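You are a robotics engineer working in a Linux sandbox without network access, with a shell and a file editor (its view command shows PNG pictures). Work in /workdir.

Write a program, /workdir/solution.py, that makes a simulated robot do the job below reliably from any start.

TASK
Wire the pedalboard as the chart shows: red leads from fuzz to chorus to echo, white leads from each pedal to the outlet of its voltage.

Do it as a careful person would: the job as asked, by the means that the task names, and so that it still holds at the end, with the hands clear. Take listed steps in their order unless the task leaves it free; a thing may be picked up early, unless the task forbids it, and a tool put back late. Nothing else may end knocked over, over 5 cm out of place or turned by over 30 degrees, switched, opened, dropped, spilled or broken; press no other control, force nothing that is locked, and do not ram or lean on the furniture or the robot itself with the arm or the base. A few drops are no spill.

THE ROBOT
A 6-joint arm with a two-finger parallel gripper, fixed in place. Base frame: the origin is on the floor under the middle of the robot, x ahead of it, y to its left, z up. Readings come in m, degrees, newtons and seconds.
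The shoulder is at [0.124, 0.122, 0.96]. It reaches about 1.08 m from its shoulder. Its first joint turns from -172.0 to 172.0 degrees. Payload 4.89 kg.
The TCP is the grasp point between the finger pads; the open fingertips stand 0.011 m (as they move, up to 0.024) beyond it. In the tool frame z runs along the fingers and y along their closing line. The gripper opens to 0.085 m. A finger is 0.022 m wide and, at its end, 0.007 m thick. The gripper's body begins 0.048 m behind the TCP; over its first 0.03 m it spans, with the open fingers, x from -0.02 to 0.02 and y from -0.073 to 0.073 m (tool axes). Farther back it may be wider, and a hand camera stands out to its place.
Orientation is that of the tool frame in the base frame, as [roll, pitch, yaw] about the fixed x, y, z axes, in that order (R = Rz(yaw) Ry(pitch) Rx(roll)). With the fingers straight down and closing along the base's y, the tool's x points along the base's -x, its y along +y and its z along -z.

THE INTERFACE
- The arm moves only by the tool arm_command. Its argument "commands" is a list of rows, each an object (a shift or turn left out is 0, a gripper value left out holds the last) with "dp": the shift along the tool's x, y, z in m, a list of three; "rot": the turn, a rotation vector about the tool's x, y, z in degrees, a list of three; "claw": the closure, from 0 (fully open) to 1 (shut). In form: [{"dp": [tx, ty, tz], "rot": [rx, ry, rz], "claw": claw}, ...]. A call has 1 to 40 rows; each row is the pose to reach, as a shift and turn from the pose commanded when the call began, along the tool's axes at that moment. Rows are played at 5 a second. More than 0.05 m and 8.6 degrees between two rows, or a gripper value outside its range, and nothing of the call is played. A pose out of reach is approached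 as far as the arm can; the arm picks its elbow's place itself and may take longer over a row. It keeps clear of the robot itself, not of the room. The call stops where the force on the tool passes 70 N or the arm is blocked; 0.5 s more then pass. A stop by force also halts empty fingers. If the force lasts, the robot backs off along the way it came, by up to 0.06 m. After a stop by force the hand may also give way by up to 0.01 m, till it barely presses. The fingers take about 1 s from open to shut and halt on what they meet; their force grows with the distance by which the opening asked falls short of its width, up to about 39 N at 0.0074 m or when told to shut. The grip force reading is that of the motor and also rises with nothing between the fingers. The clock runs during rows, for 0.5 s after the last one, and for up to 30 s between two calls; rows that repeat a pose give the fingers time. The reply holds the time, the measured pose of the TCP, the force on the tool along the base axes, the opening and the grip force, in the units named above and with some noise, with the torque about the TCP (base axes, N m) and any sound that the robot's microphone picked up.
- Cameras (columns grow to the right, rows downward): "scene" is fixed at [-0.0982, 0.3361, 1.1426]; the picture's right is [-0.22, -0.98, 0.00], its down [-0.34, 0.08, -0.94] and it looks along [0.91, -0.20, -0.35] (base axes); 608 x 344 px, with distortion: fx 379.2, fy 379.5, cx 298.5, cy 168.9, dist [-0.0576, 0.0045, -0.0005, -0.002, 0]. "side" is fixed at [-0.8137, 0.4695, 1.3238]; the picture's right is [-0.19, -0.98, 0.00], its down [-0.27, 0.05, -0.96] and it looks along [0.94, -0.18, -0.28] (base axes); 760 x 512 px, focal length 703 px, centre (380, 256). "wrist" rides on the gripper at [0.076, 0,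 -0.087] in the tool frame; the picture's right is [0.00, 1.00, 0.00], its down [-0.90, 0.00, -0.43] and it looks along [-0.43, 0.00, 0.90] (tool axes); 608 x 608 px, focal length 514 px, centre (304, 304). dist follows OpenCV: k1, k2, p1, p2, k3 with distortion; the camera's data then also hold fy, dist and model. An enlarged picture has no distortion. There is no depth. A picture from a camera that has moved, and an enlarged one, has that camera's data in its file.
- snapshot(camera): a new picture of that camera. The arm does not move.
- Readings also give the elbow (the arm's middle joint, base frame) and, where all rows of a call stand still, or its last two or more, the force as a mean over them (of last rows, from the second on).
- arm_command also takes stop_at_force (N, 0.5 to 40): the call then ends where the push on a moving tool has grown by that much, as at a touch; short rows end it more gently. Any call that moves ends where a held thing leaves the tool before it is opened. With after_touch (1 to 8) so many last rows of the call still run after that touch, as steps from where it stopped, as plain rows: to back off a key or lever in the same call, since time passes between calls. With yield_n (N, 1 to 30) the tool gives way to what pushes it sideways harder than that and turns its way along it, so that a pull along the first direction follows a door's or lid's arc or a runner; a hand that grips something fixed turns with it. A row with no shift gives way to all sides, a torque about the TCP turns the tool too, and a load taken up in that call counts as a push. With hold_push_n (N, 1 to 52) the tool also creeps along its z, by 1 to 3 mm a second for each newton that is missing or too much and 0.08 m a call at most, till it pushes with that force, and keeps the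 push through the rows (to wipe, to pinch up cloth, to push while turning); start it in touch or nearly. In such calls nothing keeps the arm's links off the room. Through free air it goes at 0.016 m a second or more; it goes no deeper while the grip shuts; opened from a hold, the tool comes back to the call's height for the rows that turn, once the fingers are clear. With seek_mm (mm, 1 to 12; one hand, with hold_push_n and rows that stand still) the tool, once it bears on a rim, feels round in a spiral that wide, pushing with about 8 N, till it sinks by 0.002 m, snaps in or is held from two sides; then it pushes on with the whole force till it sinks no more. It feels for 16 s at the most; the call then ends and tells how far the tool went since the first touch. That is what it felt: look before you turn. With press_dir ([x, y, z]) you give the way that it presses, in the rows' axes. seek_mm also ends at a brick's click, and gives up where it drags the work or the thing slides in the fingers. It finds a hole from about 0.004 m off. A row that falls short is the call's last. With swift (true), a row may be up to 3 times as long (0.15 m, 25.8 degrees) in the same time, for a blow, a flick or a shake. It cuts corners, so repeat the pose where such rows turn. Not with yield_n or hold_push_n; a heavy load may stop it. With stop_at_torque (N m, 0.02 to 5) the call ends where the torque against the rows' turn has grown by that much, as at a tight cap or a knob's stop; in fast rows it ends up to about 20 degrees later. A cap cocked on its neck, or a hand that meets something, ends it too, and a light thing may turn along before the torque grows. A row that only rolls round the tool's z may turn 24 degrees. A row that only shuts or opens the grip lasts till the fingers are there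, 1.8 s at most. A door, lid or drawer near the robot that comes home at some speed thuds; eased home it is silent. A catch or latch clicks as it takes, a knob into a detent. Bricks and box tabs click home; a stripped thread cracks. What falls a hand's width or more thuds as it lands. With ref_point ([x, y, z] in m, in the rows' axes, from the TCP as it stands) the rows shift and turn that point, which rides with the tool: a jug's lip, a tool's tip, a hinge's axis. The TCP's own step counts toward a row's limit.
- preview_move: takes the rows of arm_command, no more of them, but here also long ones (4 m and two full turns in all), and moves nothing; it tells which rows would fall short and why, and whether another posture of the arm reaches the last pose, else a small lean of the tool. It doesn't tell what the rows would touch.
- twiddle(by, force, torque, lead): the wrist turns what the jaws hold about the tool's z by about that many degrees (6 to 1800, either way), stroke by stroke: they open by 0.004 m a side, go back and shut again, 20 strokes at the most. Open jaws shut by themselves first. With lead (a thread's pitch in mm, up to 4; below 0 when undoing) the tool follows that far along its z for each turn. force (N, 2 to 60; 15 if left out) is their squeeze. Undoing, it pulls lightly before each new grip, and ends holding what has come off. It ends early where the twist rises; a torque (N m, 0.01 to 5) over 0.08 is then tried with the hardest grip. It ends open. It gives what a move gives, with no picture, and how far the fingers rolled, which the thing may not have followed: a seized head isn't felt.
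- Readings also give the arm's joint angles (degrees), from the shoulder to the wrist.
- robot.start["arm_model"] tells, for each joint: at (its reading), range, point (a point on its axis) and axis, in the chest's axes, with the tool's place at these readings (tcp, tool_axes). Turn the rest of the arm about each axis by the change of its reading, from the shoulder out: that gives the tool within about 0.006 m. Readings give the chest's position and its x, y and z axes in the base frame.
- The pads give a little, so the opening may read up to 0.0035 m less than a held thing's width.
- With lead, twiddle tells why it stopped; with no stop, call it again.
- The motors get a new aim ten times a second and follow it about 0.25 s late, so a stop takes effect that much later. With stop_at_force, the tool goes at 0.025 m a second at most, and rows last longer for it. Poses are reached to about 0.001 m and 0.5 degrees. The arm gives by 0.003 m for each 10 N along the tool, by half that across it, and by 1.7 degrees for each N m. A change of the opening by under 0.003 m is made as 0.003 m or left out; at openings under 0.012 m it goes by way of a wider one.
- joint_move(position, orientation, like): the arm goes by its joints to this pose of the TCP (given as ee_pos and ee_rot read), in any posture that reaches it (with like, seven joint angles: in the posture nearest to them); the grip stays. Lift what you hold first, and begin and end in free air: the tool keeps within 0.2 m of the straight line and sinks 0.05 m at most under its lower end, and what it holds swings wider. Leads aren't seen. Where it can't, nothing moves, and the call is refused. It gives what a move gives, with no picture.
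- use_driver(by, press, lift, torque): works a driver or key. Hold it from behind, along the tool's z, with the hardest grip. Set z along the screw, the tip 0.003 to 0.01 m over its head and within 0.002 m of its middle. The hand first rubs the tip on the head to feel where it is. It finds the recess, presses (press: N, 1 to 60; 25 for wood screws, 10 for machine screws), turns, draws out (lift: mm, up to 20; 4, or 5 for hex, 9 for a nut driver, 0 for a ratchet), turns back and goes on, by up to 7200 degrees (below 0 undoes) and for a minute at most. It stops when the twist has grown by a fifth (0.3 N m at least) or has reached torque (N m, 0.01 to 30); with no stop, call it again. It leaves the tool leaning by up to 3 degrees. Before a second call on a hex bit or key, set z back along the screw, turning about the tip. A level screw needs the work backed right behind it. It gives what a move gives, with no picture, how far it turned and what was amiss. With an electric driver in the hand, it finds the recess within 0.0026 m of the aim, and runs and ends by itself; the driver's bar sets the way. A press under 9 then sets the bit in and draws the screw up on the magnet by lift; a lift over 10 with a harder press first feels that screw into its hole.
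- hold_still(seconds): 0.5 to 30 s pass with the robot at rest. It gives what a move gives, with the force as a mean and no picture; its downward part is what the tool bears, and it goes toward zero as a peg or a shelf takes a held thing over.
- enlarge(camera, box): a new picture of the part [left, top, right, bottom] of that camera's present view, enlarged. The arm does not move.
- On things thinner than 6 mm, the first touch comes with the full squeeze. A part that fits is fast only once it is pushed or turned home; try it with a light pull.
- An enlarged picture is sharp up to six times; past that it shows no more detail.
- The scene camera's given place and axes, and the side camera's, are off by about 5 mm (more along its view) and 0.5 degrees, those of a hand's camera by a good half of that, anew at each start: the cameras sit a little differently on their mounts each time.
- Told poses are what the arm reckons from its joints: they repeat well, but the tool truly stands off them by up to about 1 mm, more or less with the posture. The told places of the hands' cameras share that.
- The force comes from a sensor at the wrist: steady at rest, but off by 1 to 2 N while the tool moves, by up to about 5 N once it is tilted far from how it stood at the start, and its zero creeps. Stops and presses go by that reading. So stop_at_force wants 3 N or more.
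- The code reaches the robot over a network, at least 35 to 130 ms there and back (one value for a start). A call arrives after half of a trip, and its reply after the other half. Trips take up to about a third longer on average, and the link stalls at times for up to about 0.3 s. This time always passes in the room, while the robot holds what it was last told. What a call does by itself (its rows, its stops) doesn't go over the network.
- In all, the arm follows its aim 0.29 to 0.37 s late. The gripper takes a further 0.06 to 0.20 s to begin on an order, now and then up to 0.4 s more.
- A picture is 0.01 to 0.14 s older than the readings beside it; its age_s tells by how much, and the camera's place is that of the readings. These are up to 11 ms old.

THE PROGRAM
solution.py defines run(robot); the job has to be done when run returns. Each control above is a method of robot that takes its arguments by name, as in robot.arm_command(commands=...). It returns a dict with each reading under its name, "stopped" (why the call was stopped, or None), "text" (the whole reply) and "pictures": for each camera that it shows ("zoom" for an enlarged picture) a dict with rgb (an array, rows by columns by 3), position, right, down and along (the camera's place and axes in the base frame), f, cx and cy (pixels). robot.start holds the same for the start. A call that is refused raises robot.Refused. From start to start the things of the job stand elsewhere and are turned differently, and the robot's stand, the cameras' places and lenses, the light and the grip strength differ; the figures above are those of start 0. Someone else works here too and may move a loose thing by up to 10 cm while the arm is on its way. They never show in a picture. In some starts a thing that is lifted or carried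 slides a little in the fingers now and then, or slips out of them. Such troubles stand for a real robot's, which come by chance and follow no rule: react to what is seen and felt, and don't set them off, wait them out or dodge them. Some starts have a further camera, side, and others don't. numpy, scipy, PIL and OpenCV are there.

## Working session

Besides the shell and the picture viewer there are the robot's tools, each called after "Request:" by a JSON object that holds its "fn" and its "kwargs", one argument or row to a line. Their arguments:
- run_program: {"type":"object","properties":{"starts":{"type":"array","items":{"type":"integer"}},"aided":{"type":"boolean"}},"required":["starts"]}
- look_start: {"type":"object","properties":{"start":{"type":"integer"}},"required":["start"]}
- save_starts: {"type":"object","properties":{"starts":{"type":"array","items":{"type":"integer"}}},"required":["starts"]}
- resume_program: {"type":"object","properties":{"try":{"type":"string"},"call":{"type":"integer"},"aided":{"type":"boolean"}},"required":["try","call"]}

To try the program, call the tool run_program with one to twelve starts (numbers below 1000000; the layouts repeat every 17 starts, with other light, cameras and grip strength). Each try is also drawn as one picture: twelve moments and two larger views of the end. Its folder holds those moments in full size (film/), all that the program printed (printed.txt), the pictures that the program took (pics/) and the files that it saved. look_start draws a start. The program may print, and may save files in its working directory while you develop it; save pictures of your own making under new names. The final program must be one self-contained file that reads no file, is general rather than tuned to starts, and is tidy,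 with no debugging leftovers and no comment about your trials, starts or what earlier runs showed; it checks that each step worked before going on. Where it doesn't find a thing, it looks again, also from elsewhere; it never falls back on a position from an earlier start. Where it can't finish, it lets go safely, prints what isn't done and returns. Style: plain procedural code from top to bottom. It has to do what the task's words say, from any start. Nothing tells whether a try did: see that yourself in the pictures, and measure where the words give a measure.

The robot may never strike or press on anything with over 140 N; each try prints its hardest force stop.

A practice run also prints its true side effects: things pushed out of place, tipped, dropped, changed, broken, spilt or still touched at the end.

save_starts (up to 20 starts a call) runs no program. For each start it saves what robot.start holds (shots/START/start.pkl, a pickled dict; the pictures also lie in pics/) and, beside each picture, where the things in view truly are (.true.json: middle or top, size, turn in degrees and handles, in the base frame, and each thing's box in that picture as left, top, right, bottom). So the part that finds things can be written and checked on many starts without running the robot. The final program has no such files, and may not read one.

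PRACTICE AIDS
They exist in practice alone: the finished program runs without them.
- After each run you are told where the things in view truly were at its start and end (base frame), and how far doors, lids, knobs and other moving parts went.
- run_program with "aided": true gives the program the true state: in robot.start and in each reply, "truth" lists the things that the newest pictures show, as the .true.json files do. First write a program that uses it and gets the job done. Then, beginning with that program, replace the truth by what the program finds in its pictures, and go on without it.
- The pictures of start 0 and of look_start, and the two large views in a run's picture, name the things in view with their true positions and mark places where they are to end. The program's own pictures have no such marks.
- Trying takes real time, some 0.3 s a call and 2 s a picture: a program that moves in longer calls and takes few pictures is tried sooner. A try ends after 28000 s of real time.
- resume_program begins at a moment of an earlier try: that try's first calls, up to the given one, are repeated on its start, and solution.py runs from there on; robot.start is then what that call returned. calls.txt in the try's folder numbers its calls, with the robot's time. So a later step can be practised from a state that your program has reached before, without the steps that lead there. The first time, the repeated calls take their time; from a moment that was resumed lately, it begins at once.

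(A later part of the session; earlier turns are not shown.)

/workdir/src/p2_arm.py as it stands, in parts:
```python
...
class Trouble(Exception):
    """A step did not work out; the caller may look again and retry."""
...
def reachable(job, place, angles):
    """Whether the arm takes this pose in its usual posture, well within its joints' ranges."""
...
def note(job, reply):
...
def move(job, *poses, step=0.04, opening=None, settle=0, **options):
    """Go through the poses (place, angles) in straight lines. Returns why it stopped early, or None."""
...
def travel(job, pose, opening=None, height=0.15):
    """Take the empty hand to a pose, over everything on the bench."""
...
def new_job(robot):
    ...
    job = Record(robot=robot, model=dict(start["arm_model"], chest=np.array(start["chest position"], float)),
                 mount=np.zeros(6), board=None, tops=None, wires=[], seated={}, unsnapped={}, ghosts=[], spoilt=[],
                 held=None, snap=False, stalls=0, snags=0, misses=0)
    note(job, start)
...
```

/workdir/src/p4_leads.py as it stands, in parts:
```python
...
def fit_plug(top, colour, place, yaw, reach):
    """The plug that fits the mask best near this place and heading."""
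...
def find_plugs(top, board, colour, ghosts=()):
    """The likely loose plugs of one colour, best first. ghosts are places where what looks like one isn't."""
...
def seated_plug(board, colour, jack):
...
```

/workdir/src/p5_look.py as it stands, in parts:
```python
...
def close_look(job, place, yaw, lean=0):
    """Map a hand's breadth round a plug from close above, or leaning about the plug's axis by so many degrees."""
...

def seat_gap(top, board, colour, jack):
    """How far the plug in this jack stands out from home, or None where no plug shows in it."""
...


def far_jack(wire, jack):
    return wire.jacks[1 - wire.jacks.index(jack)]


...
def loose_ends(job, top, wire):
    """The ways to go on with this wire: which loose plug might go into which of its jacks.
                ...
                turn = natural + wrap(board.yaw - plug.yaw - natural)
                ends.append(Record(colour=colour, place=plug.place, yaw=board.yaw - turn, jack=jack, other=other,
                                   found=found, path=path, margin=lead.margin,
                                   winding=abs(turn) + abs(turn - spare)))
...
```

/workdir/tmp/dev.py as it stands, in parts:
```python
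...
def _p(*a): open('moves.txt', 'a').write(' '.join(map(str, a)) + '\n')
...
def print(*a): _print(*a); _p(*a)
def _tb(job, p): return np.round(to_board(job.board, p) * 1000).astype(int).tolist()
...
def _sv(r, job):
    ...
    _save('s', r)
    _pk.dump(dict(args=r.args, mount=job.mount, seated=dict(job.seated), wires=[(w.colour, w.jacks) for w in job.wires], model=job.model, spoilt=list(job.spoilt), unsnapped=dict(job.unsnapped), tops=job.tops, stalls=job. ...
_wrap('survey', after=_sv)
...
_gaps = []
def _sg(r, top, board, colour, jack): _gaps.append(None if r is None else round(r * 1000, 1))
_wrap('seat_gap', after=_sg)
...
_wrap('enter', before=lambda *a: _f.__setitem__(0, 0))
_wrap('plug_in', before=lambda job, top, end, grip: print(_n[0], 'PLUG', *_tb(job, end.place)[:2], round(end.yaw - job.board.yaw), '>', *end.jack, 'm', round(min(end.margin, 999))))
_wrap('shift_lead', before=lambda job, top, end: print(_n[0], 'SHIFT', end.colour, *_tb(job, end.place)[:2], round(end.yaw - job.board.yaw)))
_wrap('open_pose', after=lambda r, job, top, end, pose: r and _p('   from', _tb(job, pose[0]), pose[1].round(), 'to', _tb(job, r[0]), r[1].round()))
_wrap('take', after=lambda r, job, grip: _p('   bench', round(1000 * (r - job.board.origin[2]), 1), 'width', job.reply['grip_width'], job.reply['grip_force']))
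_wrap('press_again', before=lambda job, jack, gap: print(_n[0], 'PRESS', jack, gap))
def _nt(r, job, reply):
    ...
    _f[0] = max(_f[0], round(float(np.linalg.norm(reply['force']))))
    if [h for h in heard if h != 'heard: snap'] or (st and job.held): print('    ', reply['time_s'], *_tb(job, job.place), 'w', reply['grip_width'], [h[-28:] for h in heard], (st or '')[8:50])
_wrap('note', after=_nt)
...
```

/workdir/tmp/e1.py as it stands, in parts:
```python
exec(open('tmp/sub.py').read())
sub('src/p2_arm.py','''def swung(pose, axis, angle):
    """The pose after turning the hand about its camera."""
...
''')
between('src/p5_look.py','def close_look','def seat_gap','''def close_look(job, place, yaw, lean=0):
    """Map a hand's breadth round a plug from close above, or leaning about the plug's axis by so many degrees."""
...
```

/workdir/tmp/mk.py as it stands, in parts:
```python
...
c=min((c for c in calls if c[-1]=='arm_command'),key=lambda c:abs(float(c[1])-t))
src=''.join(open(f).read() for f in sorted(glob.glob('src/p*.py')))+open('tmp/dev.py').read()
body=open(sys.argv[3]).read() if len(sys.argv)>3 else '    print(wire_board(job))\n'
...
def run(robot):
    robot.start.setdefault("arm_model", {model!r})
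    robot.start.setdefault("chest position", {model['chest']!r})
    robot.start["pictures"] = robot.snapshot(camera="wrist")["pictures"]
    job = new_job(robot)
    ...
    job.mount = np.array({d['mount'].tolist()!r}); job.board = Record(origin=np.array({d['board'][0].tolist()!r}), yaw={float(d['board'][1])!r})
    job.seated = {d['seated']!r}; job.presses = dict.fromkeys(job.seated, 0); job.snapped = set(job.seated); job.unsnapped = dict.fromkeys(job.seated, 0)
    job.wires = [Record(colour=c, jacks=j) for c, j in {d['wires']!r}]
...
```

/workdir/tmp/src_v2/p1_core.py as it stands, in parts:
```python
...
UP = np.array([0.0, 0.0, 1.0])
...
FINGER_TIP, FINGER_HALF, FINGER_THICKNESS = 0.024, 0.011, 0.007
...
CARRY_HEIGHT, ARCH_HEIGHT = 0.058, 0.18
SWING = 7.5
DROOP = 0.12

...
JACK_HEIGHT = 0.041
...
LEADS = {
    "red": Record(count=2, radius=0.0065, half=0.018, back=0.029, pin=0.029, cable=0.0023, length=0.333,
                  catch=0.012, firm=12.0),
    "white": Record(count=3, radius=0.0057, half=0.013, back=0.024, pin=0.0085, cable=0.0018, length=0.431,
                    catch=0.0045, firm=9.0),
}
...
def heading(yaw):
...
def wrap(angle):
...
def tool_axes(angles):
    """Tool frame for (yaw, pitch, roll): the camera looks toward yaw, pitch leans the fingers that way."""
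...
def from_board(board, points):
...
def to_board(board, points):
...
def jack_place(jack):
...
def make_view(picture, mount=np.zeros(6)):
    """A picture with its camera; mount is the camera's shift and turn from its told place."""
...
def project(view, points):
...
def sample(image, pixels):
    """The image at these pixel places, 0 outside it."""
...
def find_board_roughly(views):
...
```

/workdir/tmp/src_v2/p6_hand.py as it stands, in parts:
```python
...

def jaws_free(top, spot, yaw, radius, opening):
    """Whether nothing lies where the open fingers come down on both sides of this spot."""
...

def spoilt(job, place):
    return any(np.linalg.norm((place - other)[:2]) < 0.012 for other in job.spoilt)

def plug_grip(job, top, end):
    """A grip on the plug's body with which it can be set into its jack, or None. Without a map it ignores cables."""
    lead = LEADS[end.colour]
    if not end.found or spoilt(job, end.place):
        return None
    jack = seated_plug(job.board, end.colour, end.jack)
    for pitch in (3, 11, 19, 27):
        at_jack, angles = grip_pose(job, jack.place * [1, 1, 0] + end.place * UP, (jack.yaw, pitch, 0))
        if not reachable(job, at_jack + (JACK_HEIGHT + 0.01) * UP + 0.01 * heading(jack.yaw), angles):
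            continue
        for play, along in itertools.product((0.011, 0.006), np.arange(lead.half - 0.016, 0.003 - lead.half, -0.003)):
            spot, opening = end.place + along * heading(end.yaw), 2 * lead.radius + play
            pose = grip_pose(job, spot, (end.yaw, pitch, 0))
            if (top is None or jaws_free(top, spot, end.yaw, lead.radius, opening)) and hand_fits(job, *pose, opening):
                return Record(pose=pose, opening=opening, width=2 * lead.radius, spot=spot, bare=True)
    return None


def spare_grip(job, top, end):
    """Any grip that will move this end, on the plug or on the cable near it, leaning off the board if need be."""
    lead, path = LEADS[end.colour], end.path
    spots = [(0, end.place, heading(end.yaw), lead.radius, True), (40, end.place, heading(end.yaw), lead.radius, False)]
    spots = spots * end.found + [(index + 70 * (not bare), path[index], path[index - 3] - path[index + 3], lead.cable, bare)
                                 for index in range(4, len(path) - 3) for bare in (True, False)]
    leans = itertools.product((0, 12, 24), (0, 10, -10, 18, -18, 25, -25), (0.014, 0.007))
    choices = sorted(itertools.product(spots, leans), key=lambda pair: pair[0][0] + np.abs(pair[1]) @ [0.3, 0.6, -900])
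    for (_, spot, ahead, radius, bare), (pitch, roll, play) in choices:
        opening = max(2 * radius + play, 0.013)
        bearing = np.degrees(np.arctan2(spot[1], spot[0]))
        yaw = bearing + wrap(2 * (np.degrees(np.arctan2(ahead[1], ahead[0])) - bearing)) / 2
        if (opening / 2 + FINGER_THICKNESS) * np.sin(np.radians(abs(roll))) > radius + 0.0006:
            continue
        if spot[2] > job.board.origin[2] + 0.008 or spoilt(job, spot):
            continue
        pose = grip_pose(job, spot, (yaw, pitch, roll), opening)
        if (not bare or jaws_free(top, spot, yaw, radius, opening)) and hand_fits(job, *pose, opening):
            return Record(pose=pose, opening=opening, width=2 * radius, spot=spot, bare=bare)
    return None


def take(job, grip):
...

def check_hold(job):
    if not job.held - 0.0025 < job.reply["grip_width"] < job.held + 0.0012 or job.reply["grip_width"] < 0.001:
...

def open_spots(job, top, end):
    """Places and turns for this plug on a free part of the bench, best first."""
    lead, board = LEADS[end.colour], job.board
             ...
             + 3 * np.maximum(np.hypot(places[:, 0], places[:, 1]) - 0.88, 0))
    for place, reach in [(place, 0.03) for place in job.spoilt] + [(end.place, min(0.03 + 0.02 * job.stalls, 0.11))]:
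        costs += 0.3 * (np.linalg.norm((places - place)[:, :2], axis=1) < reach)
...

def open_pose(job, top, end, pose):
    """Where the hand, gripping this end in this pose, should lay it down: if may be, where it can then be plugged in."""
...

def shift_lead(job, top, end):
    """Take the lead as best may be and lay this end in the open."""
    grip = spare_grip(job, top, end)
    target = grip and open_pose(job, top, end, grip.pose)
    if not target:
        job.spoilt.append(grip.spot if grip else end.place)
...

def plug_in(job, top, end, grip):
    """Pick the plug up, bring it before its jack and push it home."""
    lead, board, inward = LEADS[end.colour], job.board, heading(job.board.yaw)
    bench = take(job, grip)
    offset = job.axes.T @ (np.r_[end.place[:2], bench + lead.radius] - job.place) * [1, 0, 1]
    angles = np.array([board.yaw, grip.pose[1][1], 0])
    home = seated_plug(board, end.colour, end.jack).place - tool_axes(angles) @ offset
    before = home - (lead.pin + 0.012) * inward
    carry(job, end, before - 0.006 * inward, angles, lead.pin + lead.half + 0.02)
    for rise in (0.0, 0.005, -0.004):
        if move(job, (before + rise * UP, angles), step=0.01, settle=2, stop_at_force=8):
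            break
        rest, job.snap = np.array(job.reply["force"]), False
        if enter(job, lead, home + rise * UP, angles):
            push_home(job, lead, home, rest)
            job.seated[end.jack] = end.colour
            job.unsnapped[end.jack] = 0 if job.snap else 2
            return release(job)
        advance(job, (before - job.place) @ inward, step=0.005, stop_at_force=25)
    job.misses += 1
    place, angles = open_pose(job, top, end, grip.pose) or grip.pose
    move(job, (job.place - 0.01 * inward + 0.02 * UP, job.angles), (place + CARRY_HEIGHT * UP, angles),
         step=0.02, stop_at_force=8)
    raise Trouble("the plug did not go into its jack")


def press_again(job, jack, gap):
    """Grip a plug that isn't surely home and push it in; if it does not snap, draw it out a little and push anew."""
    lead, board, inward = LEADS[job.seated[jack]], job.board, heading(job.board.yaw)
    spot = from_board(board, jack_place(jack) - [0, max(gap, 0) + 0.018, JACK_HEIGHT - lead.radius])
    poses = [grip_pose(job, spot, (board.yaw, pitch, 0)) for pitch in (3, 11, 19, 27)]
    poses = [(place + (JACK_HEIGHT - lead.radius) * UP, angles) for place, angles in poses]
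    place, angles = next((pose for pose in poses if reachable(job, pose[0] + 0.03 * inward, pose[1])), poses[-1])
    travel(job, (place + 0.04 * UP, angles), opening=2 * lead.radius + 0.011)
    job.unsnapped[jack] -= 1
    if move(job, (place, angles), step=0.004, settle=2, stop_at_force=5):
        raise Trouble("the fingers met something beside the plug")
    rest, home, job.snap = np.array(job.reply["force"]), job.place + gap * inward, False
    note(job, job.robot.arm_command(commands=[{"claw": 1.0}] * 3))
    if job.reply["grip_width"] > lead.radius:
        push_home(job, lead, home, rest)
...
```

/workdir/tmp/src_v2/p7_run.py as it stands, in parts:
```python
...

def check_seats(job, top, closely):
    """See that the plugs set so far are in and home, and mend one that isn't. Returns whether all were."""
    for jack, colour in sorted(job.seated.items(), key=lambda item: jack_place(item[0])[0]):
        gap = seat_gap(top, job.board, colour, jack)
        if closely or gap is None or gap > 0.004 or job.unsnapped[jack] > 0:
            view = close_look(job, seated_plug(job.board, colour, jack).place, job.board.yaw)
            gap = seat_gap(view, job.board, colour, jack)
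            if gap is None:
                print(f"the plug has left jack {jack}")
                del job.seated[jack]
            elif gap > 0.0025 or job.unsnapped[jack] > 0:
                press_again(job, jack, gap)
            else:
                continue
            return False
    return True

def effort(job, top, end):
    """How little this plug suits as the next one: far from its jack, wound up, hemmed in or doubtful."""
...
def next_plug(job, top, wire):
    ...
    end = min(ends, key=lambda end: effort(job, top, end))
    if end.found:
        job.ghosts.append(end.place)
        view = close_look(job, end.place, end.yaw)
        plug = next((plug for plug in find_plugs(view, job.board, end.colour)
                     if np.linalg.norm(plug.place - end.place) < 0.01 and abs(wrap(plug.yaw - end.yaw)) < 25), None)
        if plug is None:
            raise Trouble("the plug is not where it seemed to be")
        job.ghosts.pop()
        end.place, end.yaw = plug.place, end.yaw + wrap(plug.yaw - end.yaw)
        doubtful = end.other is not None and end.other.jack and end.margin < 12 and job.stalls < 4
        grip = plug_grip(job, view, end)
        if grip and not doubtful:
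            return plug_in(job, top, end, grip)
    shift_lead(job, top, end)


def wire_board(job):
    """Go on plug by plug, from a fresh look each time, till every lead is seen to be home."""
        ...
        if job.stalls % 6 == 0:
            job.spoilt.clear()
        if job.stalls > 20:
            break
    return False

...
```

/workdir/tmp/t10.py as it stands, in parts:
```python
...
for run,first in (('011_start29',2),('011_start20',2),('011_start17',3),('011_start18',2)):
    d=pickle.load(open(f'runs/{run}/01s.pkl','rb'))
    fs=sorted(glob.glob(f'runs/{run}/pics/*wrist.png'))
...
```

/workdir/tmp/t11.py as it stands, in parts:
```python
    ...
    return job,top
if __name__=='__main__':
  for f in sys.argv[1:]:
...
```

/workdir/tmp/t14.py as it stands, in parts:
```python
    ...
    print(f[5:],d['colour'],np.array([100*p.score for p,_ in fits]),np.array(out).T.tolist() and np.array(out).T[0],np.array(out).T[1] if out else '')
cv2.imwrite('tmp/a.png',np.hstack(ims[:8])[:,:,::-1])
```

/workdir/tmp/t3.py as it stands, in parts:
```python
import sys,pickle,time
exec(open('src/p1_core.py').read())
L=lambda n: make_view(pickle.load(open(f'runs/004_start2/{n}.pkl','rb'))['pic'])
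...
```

```bash
cd /workdir && cat > tmp/e2.py <<'E'
exec(open('tmp/sub.py').read())
between('src/p5_look.py','def seat_gap','def far_jack','''def look_at_plug(job, end, lean=0):
    """A close map of a loose plug, and the plug as it shows there, or None."""
    top = close_look(job, end.place, end.yaw, lean)
    near = [plug for plug in find_plugs(top, job.board, end.colour)
            if np.linalg.norm(plug.place - end.place) < 0.01 and abs(wrap(plug.yaw - end.yaw)) < 25]
    return top, min(near, key=lambda plug: np.linalg.norm(plug.place - end.place), default=None)


def measure_tilt(job, end, top):
    """Add views from both sides to the one from above, and tell from them how the plug tilts and how high it lies."""
    lead, ahead, side = LEADS[end.colour], heading(end.yaw), heading(end.yaw + 90)
    slants, shifts = [[0, 0.05]], [[0, 0]]
    for view, plug in [(top, end)] + [look_at_plug(job, end, lean) for lean in (LEAN, -LEAN)]:
        if plug is end or (plug and plug.score > 0.7):
            sight = view.position - end.place
            slants.append([1, sight @ side / sight[2]])
            shifts.append([(plug.place - end.place) @ side, np.tan(np.radians(plug.yaw - end.yaw))])
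    (aside, turn), (sink, slope) = np.linalg.lstsq(slants, shifts, rcond=None)[0]
    tilt = np.arctan(slope) * (abs(slope) > 0.04)
    resting = lead.radius * (np.cos(tilt) - 1) + lead.half * abs(np.sin(tilt))
    rise = -sink - 0.001 if -sink > resting + 0.0028 else resting
    sight = top.position - end.place
    end.place = end.place + aside * side + rise * (UP + ahead * (sight @ ahead) / sight[2])
    end.yaw, end.tilt = end.yaw + np.degrees(turn), np.degrees(tilt)


def seat_gap(top, board, colour, jack):
    """How far the plug in this jack stands out from home; infinite where no plug shows in it."""
    home, inward = seated_plug(board, colour, jack), heading(board.yaw)
    hidden = 0.6 * np.maximum(*top.masks.values())
    top = Record(**dict(vars(top), masks={colour: np.maximum(top.masks[colour], hidden)}))
    fits = [fit_plug(top, colour, home.place - out * inward, board.yaw, 0.002)
            for out in np.arange(0, LEADS[colour].pin + 0.003, 0.005)]
    best = max(fits, key=lambda plug: plug.score)
    aside, along, _ = to_board(board, best.place) - to_board(board, home.place)
    return -along if best.score > 0.55 and abs(aside) < 0.005 else np.inf


def close_gap(job, colour, jack):
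    """The gap as seen from close above, and from the sides if a cable or a shadow may hide the plug."""
    gap = np.inf
    for lean in (0, LEAN, -LEAN):
        if gap > max(job.allowed[jack], HOME_GAP):
            top = close_look(job, seated_plug(job.board, colour, jack).place, job.board.yaw, lean)
            gap = min(gap, seat_gap(top, job.board, colour, jack))
    return gap


''')
sub('src/p5_look.py','''yaw=board.yaw - turn, jack=jack, other=other,
                                   found=found,''','''yaw=board.yaw - turn, tilt=0.0, jack=jack,
                                   other=other, found=found,''')
sub('src/p1_core.py','SWING = 7.5\n','SWING, LEAN = 7.5, 28\nHOME_GAP = 0.0025\n')
sub('src/p2_arm.py','seated={}, unsnapped={}, ghosts=[], spoilt=[],\n                 held=None,','seated={}, snapped=set(), allowed={},\n                 ghosts=[], spoilt=[], held=None,')
between('src/p6_hand.py','def jaws_free','def spoilt','''def covered(top, spot, yaw, radius, opening):
    """How many square millimetres of leads lie where the open fingers come down on both sides of this spot."""
    side = np.arange(radius + 0.0008 + 2 * top.cell, opening / 2 + FINGER_THICKNESS + 0.002, 0.0005)
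    grid = plane(spot, heading(yaw), heading(yaw + 90), np.arange(-0.0125, 0.0126, 0.0005), np.r_[-side, side])
    return sample(top.clutter, project(top, grid)).sum() / 4


''')
between('src/p6_hand.py','def plug_grip','def check_hold','''def plug_grip(job, top, end):
    """A grip on the plug's body with which it can be set into its jack, or None. Without a map it ignores cables."""
    lead, bench = LEADS[end.colour], job.board.origin[2]
    if not end.found or spoilt(job, end.place):
        return None
    jack = seated_plug(job.board, end.colour, end.jack)
    axis = -tool_axes((end.yaw, -end.tilt, 0))[:, 0]
    for pitch in (3, 11, 19, 27):
        at_jack, angles = grip_pose(job, np.r_[jack.place[:2], bench + lead.radius], (jack.yaw, pitch, 0))
        if not reachable(job, at_jack + (JACK_HEIGHT + 0.01) * UP + 0.01 * heading(jack.yaw), angles):
            continue
        for play, along in itertools.product((0.011, 0.006), np.arange(lead.half - 0.016, 0.003 - lead.half, -0.003)):
            spot, opening = end.place + along * axis, 2 * lead.radius + play
            rise = max(spot[2] - bench - FINGER_HALF * abs(np.sin(np.radians(pitch - end.tilt))) - 0.006, 0.0008)
            pose = grip_pose(job, spot - rise * UP, (end.yaw, pitch - end.tilt, 0))
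            if (top is None or covered(top, spot, end.yaw, lead.radius, opening) < BARE) and hand_fits(job, *pose, opening):
                return Record(pose=pose, opening=opening, width=2 * lead.radius, spot=spot, bare=True, rise=rise)
    return None


def spare_grip(job, top, end):
    """Any grip that will move this end: on the plug, with the fingertips over cables beside it, or on its cable."""
    lead, path, ahead = LEADS[end.colour], end.path, heading(end.yaw)
    spots = [(cost + 300 * abs(along), end.place + along * ahead, ahead, lead.radius, cover)
             for along in (0, 0.006, -0.006) for cost, cover in ((0, BARE), (8, 60), (16, 150), (60, np.inf)) if end.found]
    spots += [(cost + index, path[index], path[index - 3] - path[index + 3], lead.cable, cover)
              for index in range(4, len(path) - 3) for cost, cover in ((25, BARE), (95, np.inf))]
    leans = itertools.product((0, 12, 24), (0, 10, -10, 18, -18, 25, -25), (0.014, 0.007))
    choices = sorted(itertools.product(spots, leans), key=lambda pair: pair[0][0] + np.abs(pair[1]) @ [0.4, 0.6, -900])
    for (_, spot, ahead, radius, cover), (pitch, roll, play) in choices:
        opening = max(2 * radius + play, 0.013)
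        rise = 0.0036 if cover > BARE and radius > lead.cable else 0.0008
        bearing = np.degrees(np.arctan2(spot[1], spot[0]))
        yaw = bearing + wrap(2 * (np.degrees(np.arctan2(ahead[1], ahead[0])) - bearing)) / 2
        if (opening / 2 + FINGER_THICKNESS) * np.sin(np.radians(abs(roll))) + rise > radius + 0.0014:
            continue
        if spot[2] > job.board.origin[2] + 0.008 or spoilt(job, spot):
            continue
        pose = grip_pose(job, spot, (yaw, pitch, roll), opening)
        if covered(top, spot, yaw, radius, opening) < cover and hand_fits(job, *pose, opening):
            return Record(pose=pose, opening=opening, width=2 * radius, spot=spot, bare=cover == BARE, rise=rise)
    return None


def take(job, grip):
    """Feel for the bench with the open fingers and close them. Returns how much higher it was than expected."""
    place, angles = grip.pose
    travel(job, (place + 0.075 * UP, angles), opening=grip.opening)
    job.spoilt.append(grip.spot)
    if move(job, (place + 0.008 * UP, angles), settle=1, stop_at_force=6):
        raise Trouble("the fingers met something over the bench")
    touched = move(job, (place - 0.005 * UP, angles), step=0.002, stop_at_force=4)
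    felt = job.place[2] - place[2]
    if not touched or (grip.bare and felt > 0.0024):
        raise Trouble("the fingers did not come down on the bare bench")
    move(job, (place + max(felt, grip.rise + min(felt, 0.0024 * grip.bare)) * UP, angles))
    note(job, job.robot.arm_command(commands=[{"claw": 1.0}] * 3))
    job.held = grip.width
    check_hold(job)
    job.spoilt.pop()
    return felt


''')
sub('src/p1_core.py','HOME_GAP = 0.0025\n','HOME_GAP = 0.0025\nBARE = 4\n')
sub('src/p6_hand.py','''def open_spots(job, top, end):
    """Places and turns for this plug on a free part of the bench, best first."""''','''def open_spots(job, top, end, towed):
    """Places and turns for this plug on a free part of the bench, best first. A plug that is towed only goes back."""''')
sub('src/p6_hand.py','''    for place, reach in [(place, 0.03) for place in job.spoilt] + [(end.place, min(0.03 + 0.02 * job.stalls, 0.11))]:''','''    forward = (places - end.place) @ heading(end.yaw)
    costs += (5 * np.maximum(forward + 0.04, 0) + 0.003 * np.abs(turns)) if towed else -0.5 * np.minimum(forward, 0)
    for place, reach in [(place, 0.03) for place in job.spoilt] + [(end.place, min(0.02 + 0.015 * job.stalls, 0.08))]:''')
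between('src/p6_hand.py','def open_pose','def shift_lead','''def open_pose(job, top, end, grip):
    """Where the hand, with this grip on this end, should lay it down: if may be, where it can then be plugged in."""
    lead, (start, angles) = LEADS[end.colour], grip.pose
    for choosy, (place, turn) in itertools.product((True, False), open_spots(job, top, end, grip.width < lead.radius)):
        shift = Rotation.from_euler("z", turn, degrees=True).apply(start - end.place)
        target = np.r_[(place + shift)[:2], start[2]], angles * [1, 1, 0] + [turn, 0, 0]
        x, y, _ = to_board(job.board, target[0])
        laid = Record(colour=end.colour, place=place, yaw=end.yaw + turn, tilt=0.0, jack=end.jack, found=True)
        if abs(x) < 0.35 and -0.2 < y < -0.06 and hand_fits(job, *target, 0.024):
            if not choosy or plug_grip(job, None, laid):
                return target
    return None


''')
sub('src/p6_hand.py','open_pose(job, top, end, grip.pose)\n    if not target','open_pose(job, top, end, grip)\n    if not target')
between('src/p6_hand.py','def plug_in',None,'''def plug_in(job, top, end, grip):
    """Pick the plug up, bring it level before its jack and push it home."""
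    lead, board, inward = LEADS[end.colour], job.board, heading(job.board.yaw)
    middle = end.place + take(job, grip) * UP
    offset = job.axes.T @ (middle - job.place) * [1, 0, 1]
    for attempt, (rise, tilt) in enumerate(((0.0, 0), (0.004, 5), (-0.003, -3))):
        angles = np.array([board.yaw, grip.pose[1][1] + end.tilt + tilt, 0])
        home = seated_plug(board, end.colour, end.jack).place - tool_axes(angles) @ offset + rise * UP
        before = home - (lead.pin + 0.012) * inward
        if attempt == 0:
            carry(job, end, before - 0.006 * inward, angles, lead.pin + lead.half + 0.02)
        if move(job, (before, angles), step=0.01, settle=2, stop_at_force=8):
            break
        rest, job.snap = np.array(job.reply["force"]), False
        if enter(job, lead, home, angles):
            push_home(job, lead, home, rest)
        if job.snap or (home - job.place) @ inward < 0.45 * lead.pin:
            job.seated[end.jack] = end.colour
            job.snapped = job.snapped - {end.jack} | ({end.jack} if job.snap else set())
            job.allowed[end.jack] = HOME_GAP if job.snap else -np.inf
            return release(job)
        advance(job, (before - job.place) @ inward, step=0.005, stop_at_force=25)
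    job.misses += 1
    place, angles = open_pose(job, top, end, grip) or grip.pose
    move(job, (job.place - 0.01 * inward + 0.02 * UP, job.angles), (place + CARRY_HEIGHT * UP, angles),
         step=0.02, stop_at_force=8)
    raise Trouble("the plug did not go into its jack")


def press_again(job, jack, gap):
    """Grip a plug that isn't surely home and push it in. One that has snapped in before and won't move is home."""
    lead, board, inward = LEADS[job.seated[jack]], job.board, heading(job.board.yaw)
    spot = from_board(board, jack_place(jack) - [0, max(gap, 0) + 0.018, JACK_HEIGHT - lead.radius])
    poses = [grip_pose(job, spot, (board.yaw, pitch, 0)) for pitch in (3, 11, 19, 27)]
    poses = [(place + (JACK_HEIGHT - lead.radius) * UP, angles) for place, angles in poses]
    place, angles = next((pose for pose in poses if reachable(job, pose[0] + 0.03 * inward, pose[1])), poses[-1])
    travel(job, (place + 0.04 * UP, angles), opening=2 * lead.radius + 0.011)
    job.allowed[jack] = max(job.allowed[jack], HOME_GAP) + 0.002 * (jack in job.snapped)
    if move(job, (place, angles), step=0.004, settle=2, stop_at_force=5):
        raise Trouble("the fingers met something beside the plug")
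    rest, home, job.snap = np.array(job.reply["force"]), job.place + gap * inward, False
    note(job, job.robot.arm_command(commands=[{"claw": 1.0}] * 3))
    if job.reply["grip_width"] > lead.radius:
        push_home(job, lead, home, rest)
        if job.snap:
            job.snapped.add(jack)
        if jack in job.snapped:
            job.allowed[jack] = HOME_GAP + max((home - job.place) @ inward + 0.002, 0) * (not job.snap)
    elif jack not in job.snapped:
        del job.seated[jack]
    release(job)
''')
between('src/p7_run.py','def check_seats','def effort','''def check_seats(job, top, closely):
    """See that the plugs set so far are in and home, and mend one that isn't. Returns whether all were."""
    for jack, colour in sorted(job.seated.items(), key=lambda item: jack_place(item[0])[0]):
        if closely or seat_gap(top, job.board, colour, jack) > job.allowed[jack] + 0.0015:
            gap = close_gap(job, colour, jack)
            if gap == np.inf:
                del job.seated[jack]
                raise Trouble(f"the plug has left jack {jack}")
            if gap > job.allowed[jack]:
                press_again(job, jack, gap)
                return False
    return True


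''')
between('src/p7_run.py','    if end.found:\n        job.ghosts','def wire_board','''    if end.found:
        job.ghosts.append(end.place)
        view, plug = look_at_plug(job, end)
        if plug is None:
            raise Trouble("the plug is not where it seemed to be")
        job.ghosts.pop()
        end.place, end.yaw = plug.place, end.yaw + wrap(plug.yaw - end.yaw)
        doubtful = end.other is not None and end.other.jack and end.margin < 12 and job.stalls < 4
        if not doubtful and plug_grip(job, view, end):
            measure_tilt(job, end, view)
            grip = plug_grip(job, view, end)
            if grip:
                return plug_in(job, top, end, grip)
    shift_lead(job, top, end)


''')
sub('src/p7_run.py','''            job.spoilt.clear()
''','''            job.spoilt.clear()
        if job.stalls == 10:
            job.ghosts.clear()
''')
# dev
sub('tmp/dev.py',"unsnapped=dict(job.unsnapped), ","allowed=dict(job.allowed), snapped=set(job.snapped), ")
sub('tmp/dev.py',"None if r is None else round(r * 1000, 1)","None if r > 1 else round(r * 1000, 1)")
sub('tmp/dev.py',"'m', round(min(end.margin, 999))))","'m', round(min(end.margin, 999)), *(['tilt', round(end.tilt, 1), 'z', _tb(job, end.place)[2]] if end.tilt or _tb(job, end.place)[2] > 7 else [])))")
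sub('tmp/dev.py',"lambda r, job, top, end, pose: r and _p('   from', _tb(job, pose[0]), pose[1].round(), 'to', _tb(job, r[0]), r[1].round()))","lambda r, job, top, end, g: r and print('   w', round(g.width * 1000), 'bare' if g.bare else '', *_tb(job, g.pose[0])[:2], g.pose[1].round(), '>', *_tb(job, r[0])[:2], round(r[1][0])))")
sub('tmp/dev.py',"round(1000 * (r - job.board.origin[2]), 1)","round(1000 * r, 1)")
sub('tmp/dev.py',"if [h for h in heard if h != 'heard: snap'] or (st and job.held):","if [h for h in heard if h != 'heard: snap'] or (st and job.held and to_board(job.board, job.place)[2] > 0.036) or (st and 'force' not in st):")
sub('tmp/mk.py',"job.presses = dict.fromkeys(job.seated, 0); job.snapped = set(job.seated); job.unsnapped = dict.fromkeys(job.seated, 0)","job.allowed = dict.fromkeys(job.seated, HOME_GAP); job.snapped = set(job.seated)")
E
python3 tmp/e2.py && ./build.sh dev && cat > tmp/t15.py <<'E'
exec(open('tmp/t11.py').read().split("if __name__")[0])
ims=[]
for a in sys.argv[1:]:
    run,n=a.split(':'); job,top=state(f'runs/{run}/{int(n):02d}s.pkl')
    wire=next((w for w in job.wires if not set(w.jacks)<=set(job.seated)),None)
    end=min(loose_ends(job,top,wire),key=lambda e:effort(job,top,e))
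    t=time.time(); g=spare_grip(job,top,end); r=g and open_pose(job,top,end,g)
    tb=lambda p:np.round(to_board(job.board,p)[:2]*1000)
    print(a,tb(end.place),round(end.yaw-job.board.yaw),g and (round(g.width*1000),g.bare,tb(g.spot),g.pose[1].round(),g.opening),r and (tb(r[0]),r[1].round()),round(time.time()-t,1))
    im=top.rgb.copy()
    if r:
        P=lambda p:tuple(np.int32(project(top,np.r_[p[:2],0.746])))
        cv2.arrowedLine(im,P(g.spot),P(r[0]),(0,255,0),1); yaw=end.yaw+r[1][0]-g.pose[1][0]
        cv2.line(im,P(r[0]-0.02*heading(yaw)),P(r[0]+0.03*heading(yaw)),(255,255,0),2)
    c=np.int32(project(top,end.place)); im=cv2.getRectSubPix(im,(400,300),(float(c[0]),330.)); cv2.putText(im,a[9:],(5,20),0,0.6,(255,255,0),2); ims.append(im)
while len(ims)%4: ims.append(0*ims[0])
cv2.imwrite('tmp/a.png',np.vstack([np.hstack(ims[i:i+4]) for i in range(0,len(ims),4)])[:,:,::-1])
E
python3 tmp/t15.py 012_start19:{2,10,17} 012_start23:{2,5,11,13} 012_start24:{2,5,13,16} 012_start21:{2,7} 012_start22:5 012_start37:8 012_start19:11
```

```text
1265 solution.py
012_start19:2 [114. -54.] -59 (13, False, array([119., -51.]), array([-16.,   0.,  10.]), 0.027) (array([ 122., -127.]), array([-31.,   0.,   0.])) 0.1
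012_start19:10 [-132.  -95.] 78 (13, False, array([-132.,  -95.]), array([-59.,   0.,   0.]), 0.027) (array([-110., -137.]), array([-59.,   0.,   0.])) 0.1
012_start19:17 [  73. -180.] -138 (11, False, array([  77., -185.]), array([85.,  0.,  0.]), 0.0254) (array([  61., -125.]), array([130.,   0.,   0.])) 0.1
012_start23:2 [119. -55.] -61 (13, False, array([119., -55.]), array([-21.,  12.,   0.]), 0.027) (array([  96., -113.]), array([-36.,  12.,   0.])) 0.1
012_start23:5 [-135. -117.] 81 (13, False, array([-135., -117.]), array([-58.,   0.,   0.]), 0.027) (array([-110.,  -88.]), array([-58.,   0.,   0.])) 0.1
012_start23:11 [-100. -127.] 100 (11, False, array([ -94., -126.]), array([-37.,   0.,   0.]), 0.0254) (array([-104.,  -86.]), array([-37.,   0.,   0.])) 0.1
012_start23:13 [327.  -1.] -67 (11, True, array([322.,  -4.]), array([-23.,  12.,  10.]), 0.0254) (array([ 212., -121.]), array([-23.,  12.,   0.])) 0.1
012_start24:2 [117. -58.] -61 (13, False, array([112., -60.]), array([-17.,   0.,   0.]), 0.027) (array([ 109., -126.]), array([-32.,   0.,   0.])) 0.1
012_start24:5 [-129.  -83.] 72 (13, False, array([-129.,  -83.]), array([-64.,   0.,   0.]), 0.027) (array([-110.,  -75.]), array([-64.,   0.,   0.])) 0.1
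012_start24:13 [-178. -124.] 105 (11, False, array([-178., -124.]), array([-31.,   0.,   0.]), 0.0254) (array([-140., -175.]), array([-46.,   0.,   0.])) 0.1
012_start24:16 [ 205. -172.] -100 (11, False, array([ 205., -172.]), array([-56.,   0.,   0.]), 0.0254) (array([ 235., -125.]), array([-56.,   0.,   0.])) 0.1
012_start21:2 [124. -58.] -61 (13, False, array([124., -58.]), array([-20.,   0.,   0.]), 0.02) (array([ 100., -150.]), array([-35.,   0.,   0.])) 0.1
012_start21:7 [-163. -123.] 89 (11, False, array([-163., -123.]), array([-50.,   0.,   0.]), 0.0254) (array([-140., -175.]), array([-50.,   0.,   0.])) 0.1
012_start22:5 [-128. -108.] 77 (13, False, array([-128., -108.]), array([-51.,   0.,   0.]), 0.027) (array([-110.,  -75.]), array([-51.,   0.,   0.])) 0.0
012_start37:8 [-189. -166.] 93 (11, False, array([-189., -166.]), array([-42.,   0.,   0.]), 0.0184) (array([-140., -162.]), array([-42.,   0.,   0.])) 0.1
012_start19:11 [ -85. -109.] 61 (13, False, array([ -80., -112.]), array([104.,   0.,   0.]), 0.027) (array([   1., -114.]), array([119.,   0.,   0.])) 0.1
```

View /workdir/tmp/a.png

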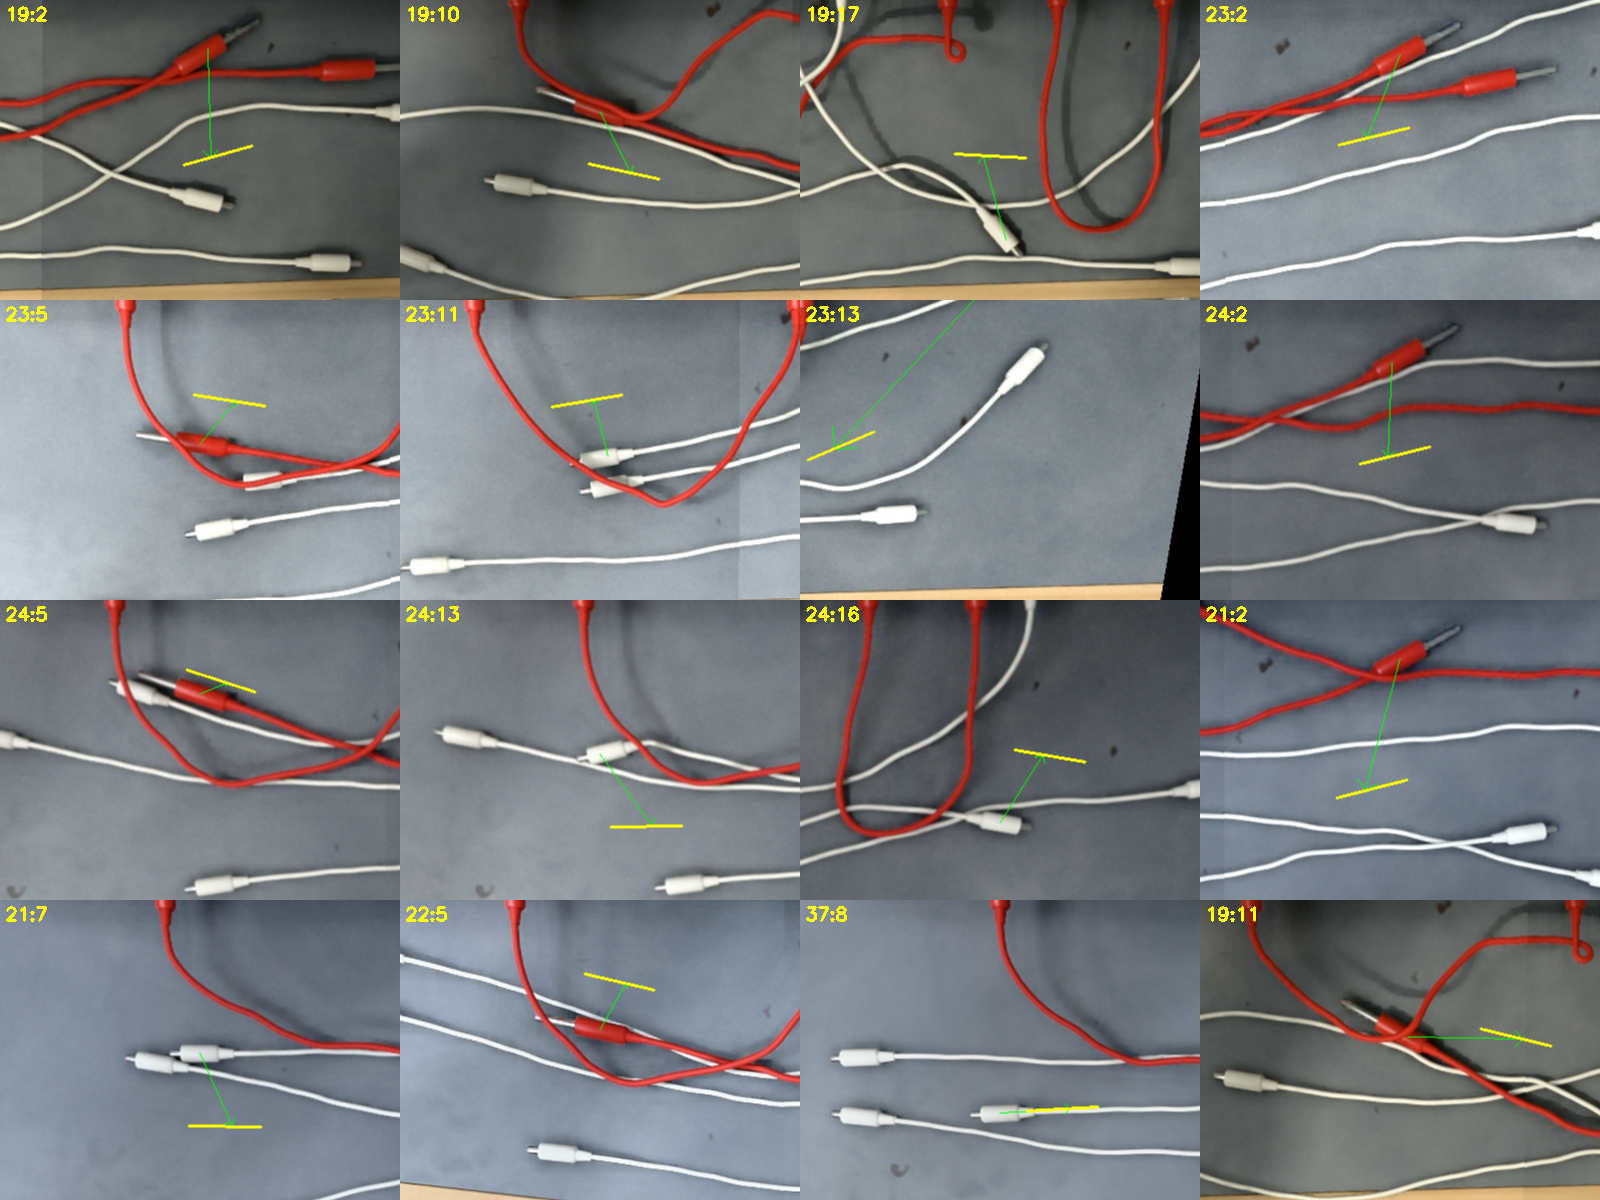

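View /workdir/runs/015_start19/film/11_1091s.png

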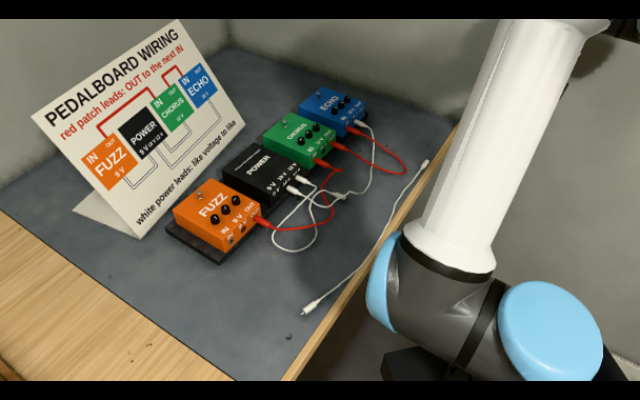

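```bash
cd /workdir && ls shots | tr '\n' ' '; cat > tmp/t16.py <<'E'
exec(open('tmp/t11.py').read().split("if __name__")[0])
import json
ims=[]
for run in sys.argv[1:]:
    d=pickle.load(open(f'runs/{run}/01s.pkl','rb')); b=Record(origin=d['board'][0],yaw=d['board'][1])
    f=f'runs/{run}/pics/000_scene'; pic=json.load(open(f+'.json')); pic['rgb']=cv2.imread(f+'.png'); v=make_view(pic)
    im=cv2.resize(v.rgb,None,fx=1.3,fy=1.3)
    for x in (-0.5,0.4,0.5,0.6):
        cv2.polylines(im,[np.int32(1.3*project(v,from_board(b,[[x,y,0] for y in np.arange(-0.3,0.41,0.05)])))],False,(0,255,255),1)
    print(run,b.origin.round(2),round(b.yaw)); cv2.putText(im,run,(5,20),0,0.6,(0,255,255),2); ims.append(im)
cv2.imwrite('tmp/a.png',np.vstack([np.hstack(ims[i:i+2]) for i in range(0,len(ims),2)]))
E
python3 tmp/t16.py 012_start{19,21,22,23,24,37}
```

```text
0 1 10 11 12 13 14 15 16 2 3 4 5 6 7 8 9 012_start19 [0.62 0.16 0.74] 43
012_start21 [0.8  0.25 0.74] 41
012_start22 [0.58 0.23 0.74] 51
012_start23 [0.83 0.28 0.74] 41
012_start24 [0.69 0.12 0.74] 44
012_start37 [0.79 0.23 0.74] 45
```

View /workdir/tmp/a.png

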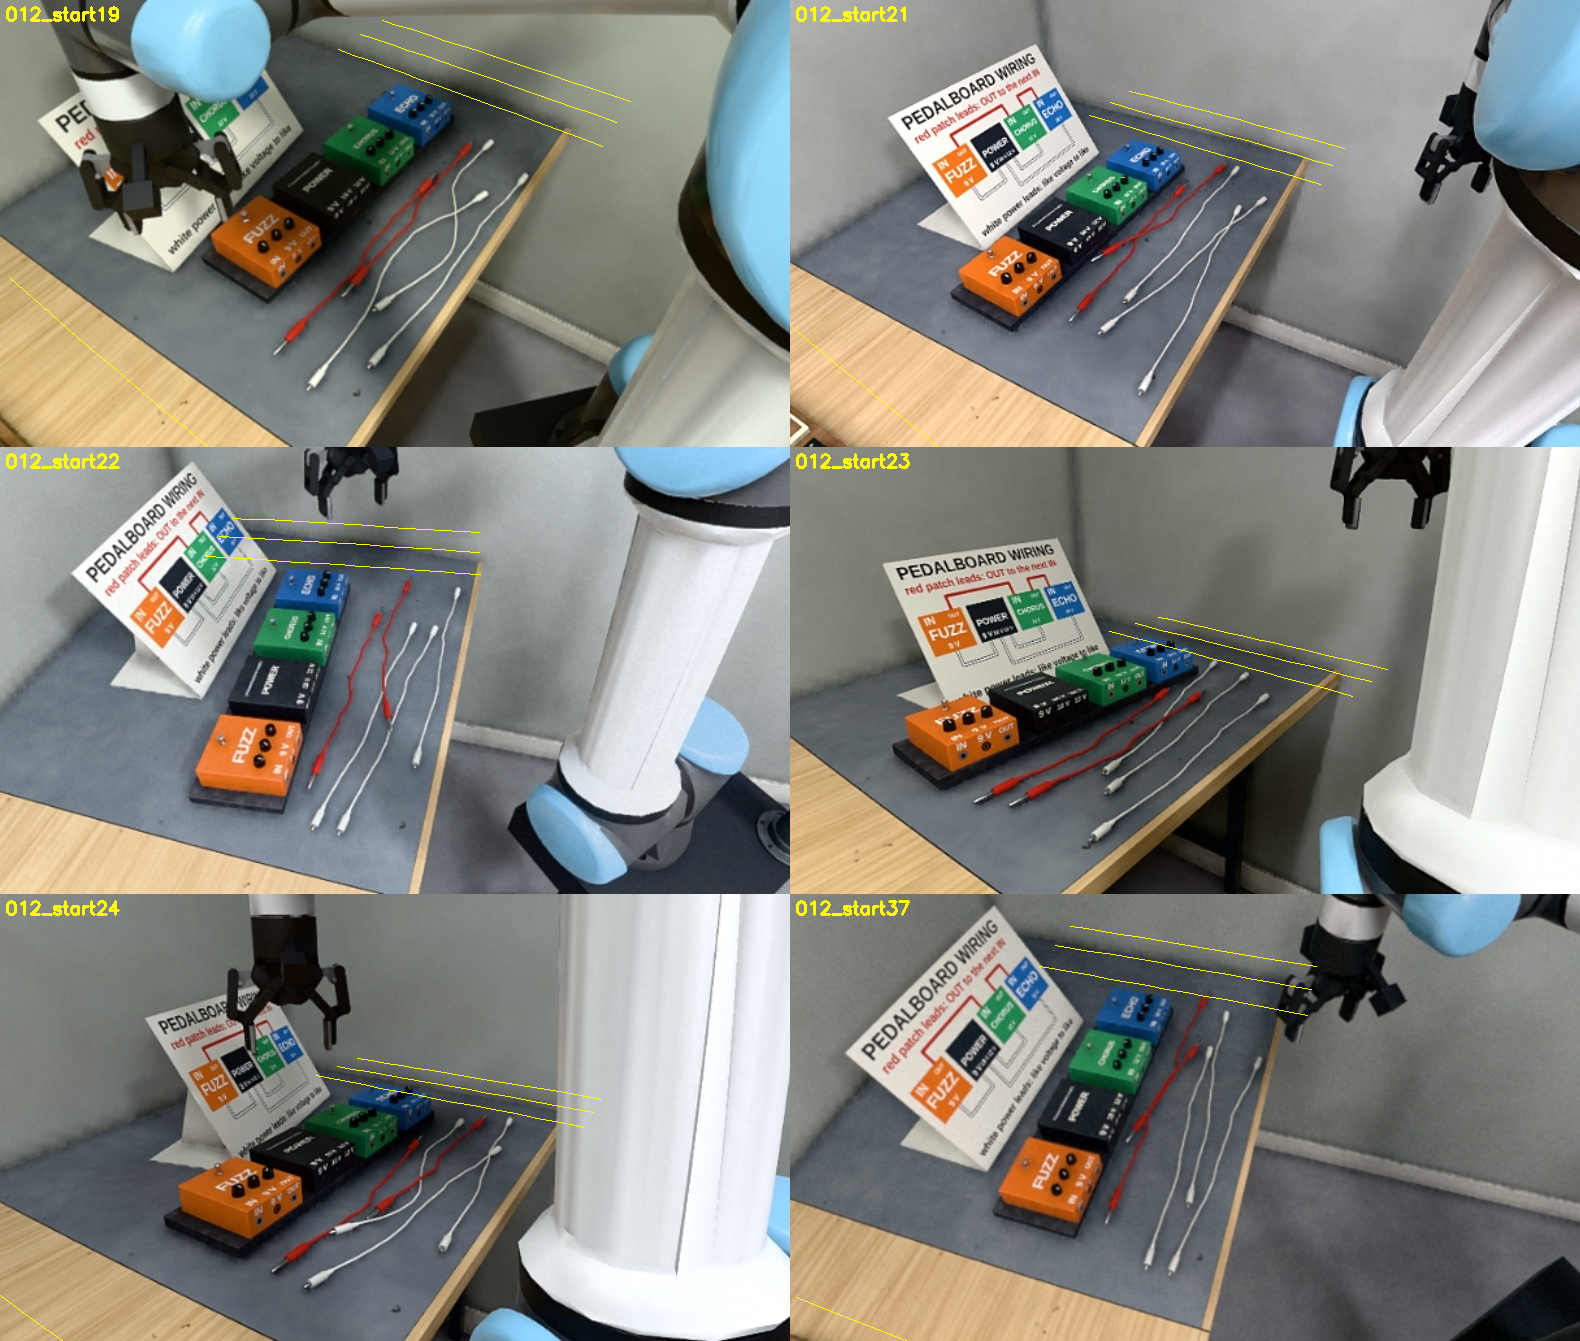

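```bash
cd /workdir && cat > tmp/t17.py <<'E'
exec(open('tmp/t11.py').read().split("if __name__")[0])
import json
ims=[]
for s in range(17):
    st=pickle.load(open(f'shots/{s}/start.pkl','rb')); v=make_view(st['pictures']['scene'])
    b=find_board_roughly([v]); b=fit_outlines([v],b)
    T=json.load(open(glob.glob(f'shots/{s}/pics/*scene.true.json')[0])); T=T if isinstance(T,list) else T.get('things',T)
    xs=[to_board(b,t['middle'])[0] for t in T if 'plug' in t['name']]
    g=from_board(b,plane(np.zeros(3),np.eye(3)[0],np.eye(3)[1],np.arange(0.2,0.7,0.0025),np.arange(0.1,-0.4,-0.0025)))
    g2=from_board(b,plane(np.array([0,0,-0.74]),np.eye(3)[0],np.eye(3)[1],np.arange(0.2,0.7,0.0025),np.arange(0.1,-0.9,-0.01)))
    im=np.vstack([sample(v.rgb,project(v,g)),sample(v.rgb,project(v,g2))])
    for x in (80,120): im[::4,x]=(255,255,0)
    cv2.putText(im,f'{s}: {max(xs):.2f}',(5,20),0,0.6,(255,255,0),2); ims.append(im)
ims.append(0*im)
cv2.imwrite('tmp/a.png',np.vstack([np.hstack(ims[i:i+6]) for i in range(0,18,6)])[:,:,::-1])
print(st['arm_model'])
E
python3 tmp/t17.py
```

```text
Traceback (most recent call last):
  File "/workdir/tmp/t17.py", line 8, in <module>
    xs=[to_board(b,t['middle'])[0] for t in T if 'plug' in t['name']]
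                   ~^^^^^^^^^^
KeyError: 'middle'
```

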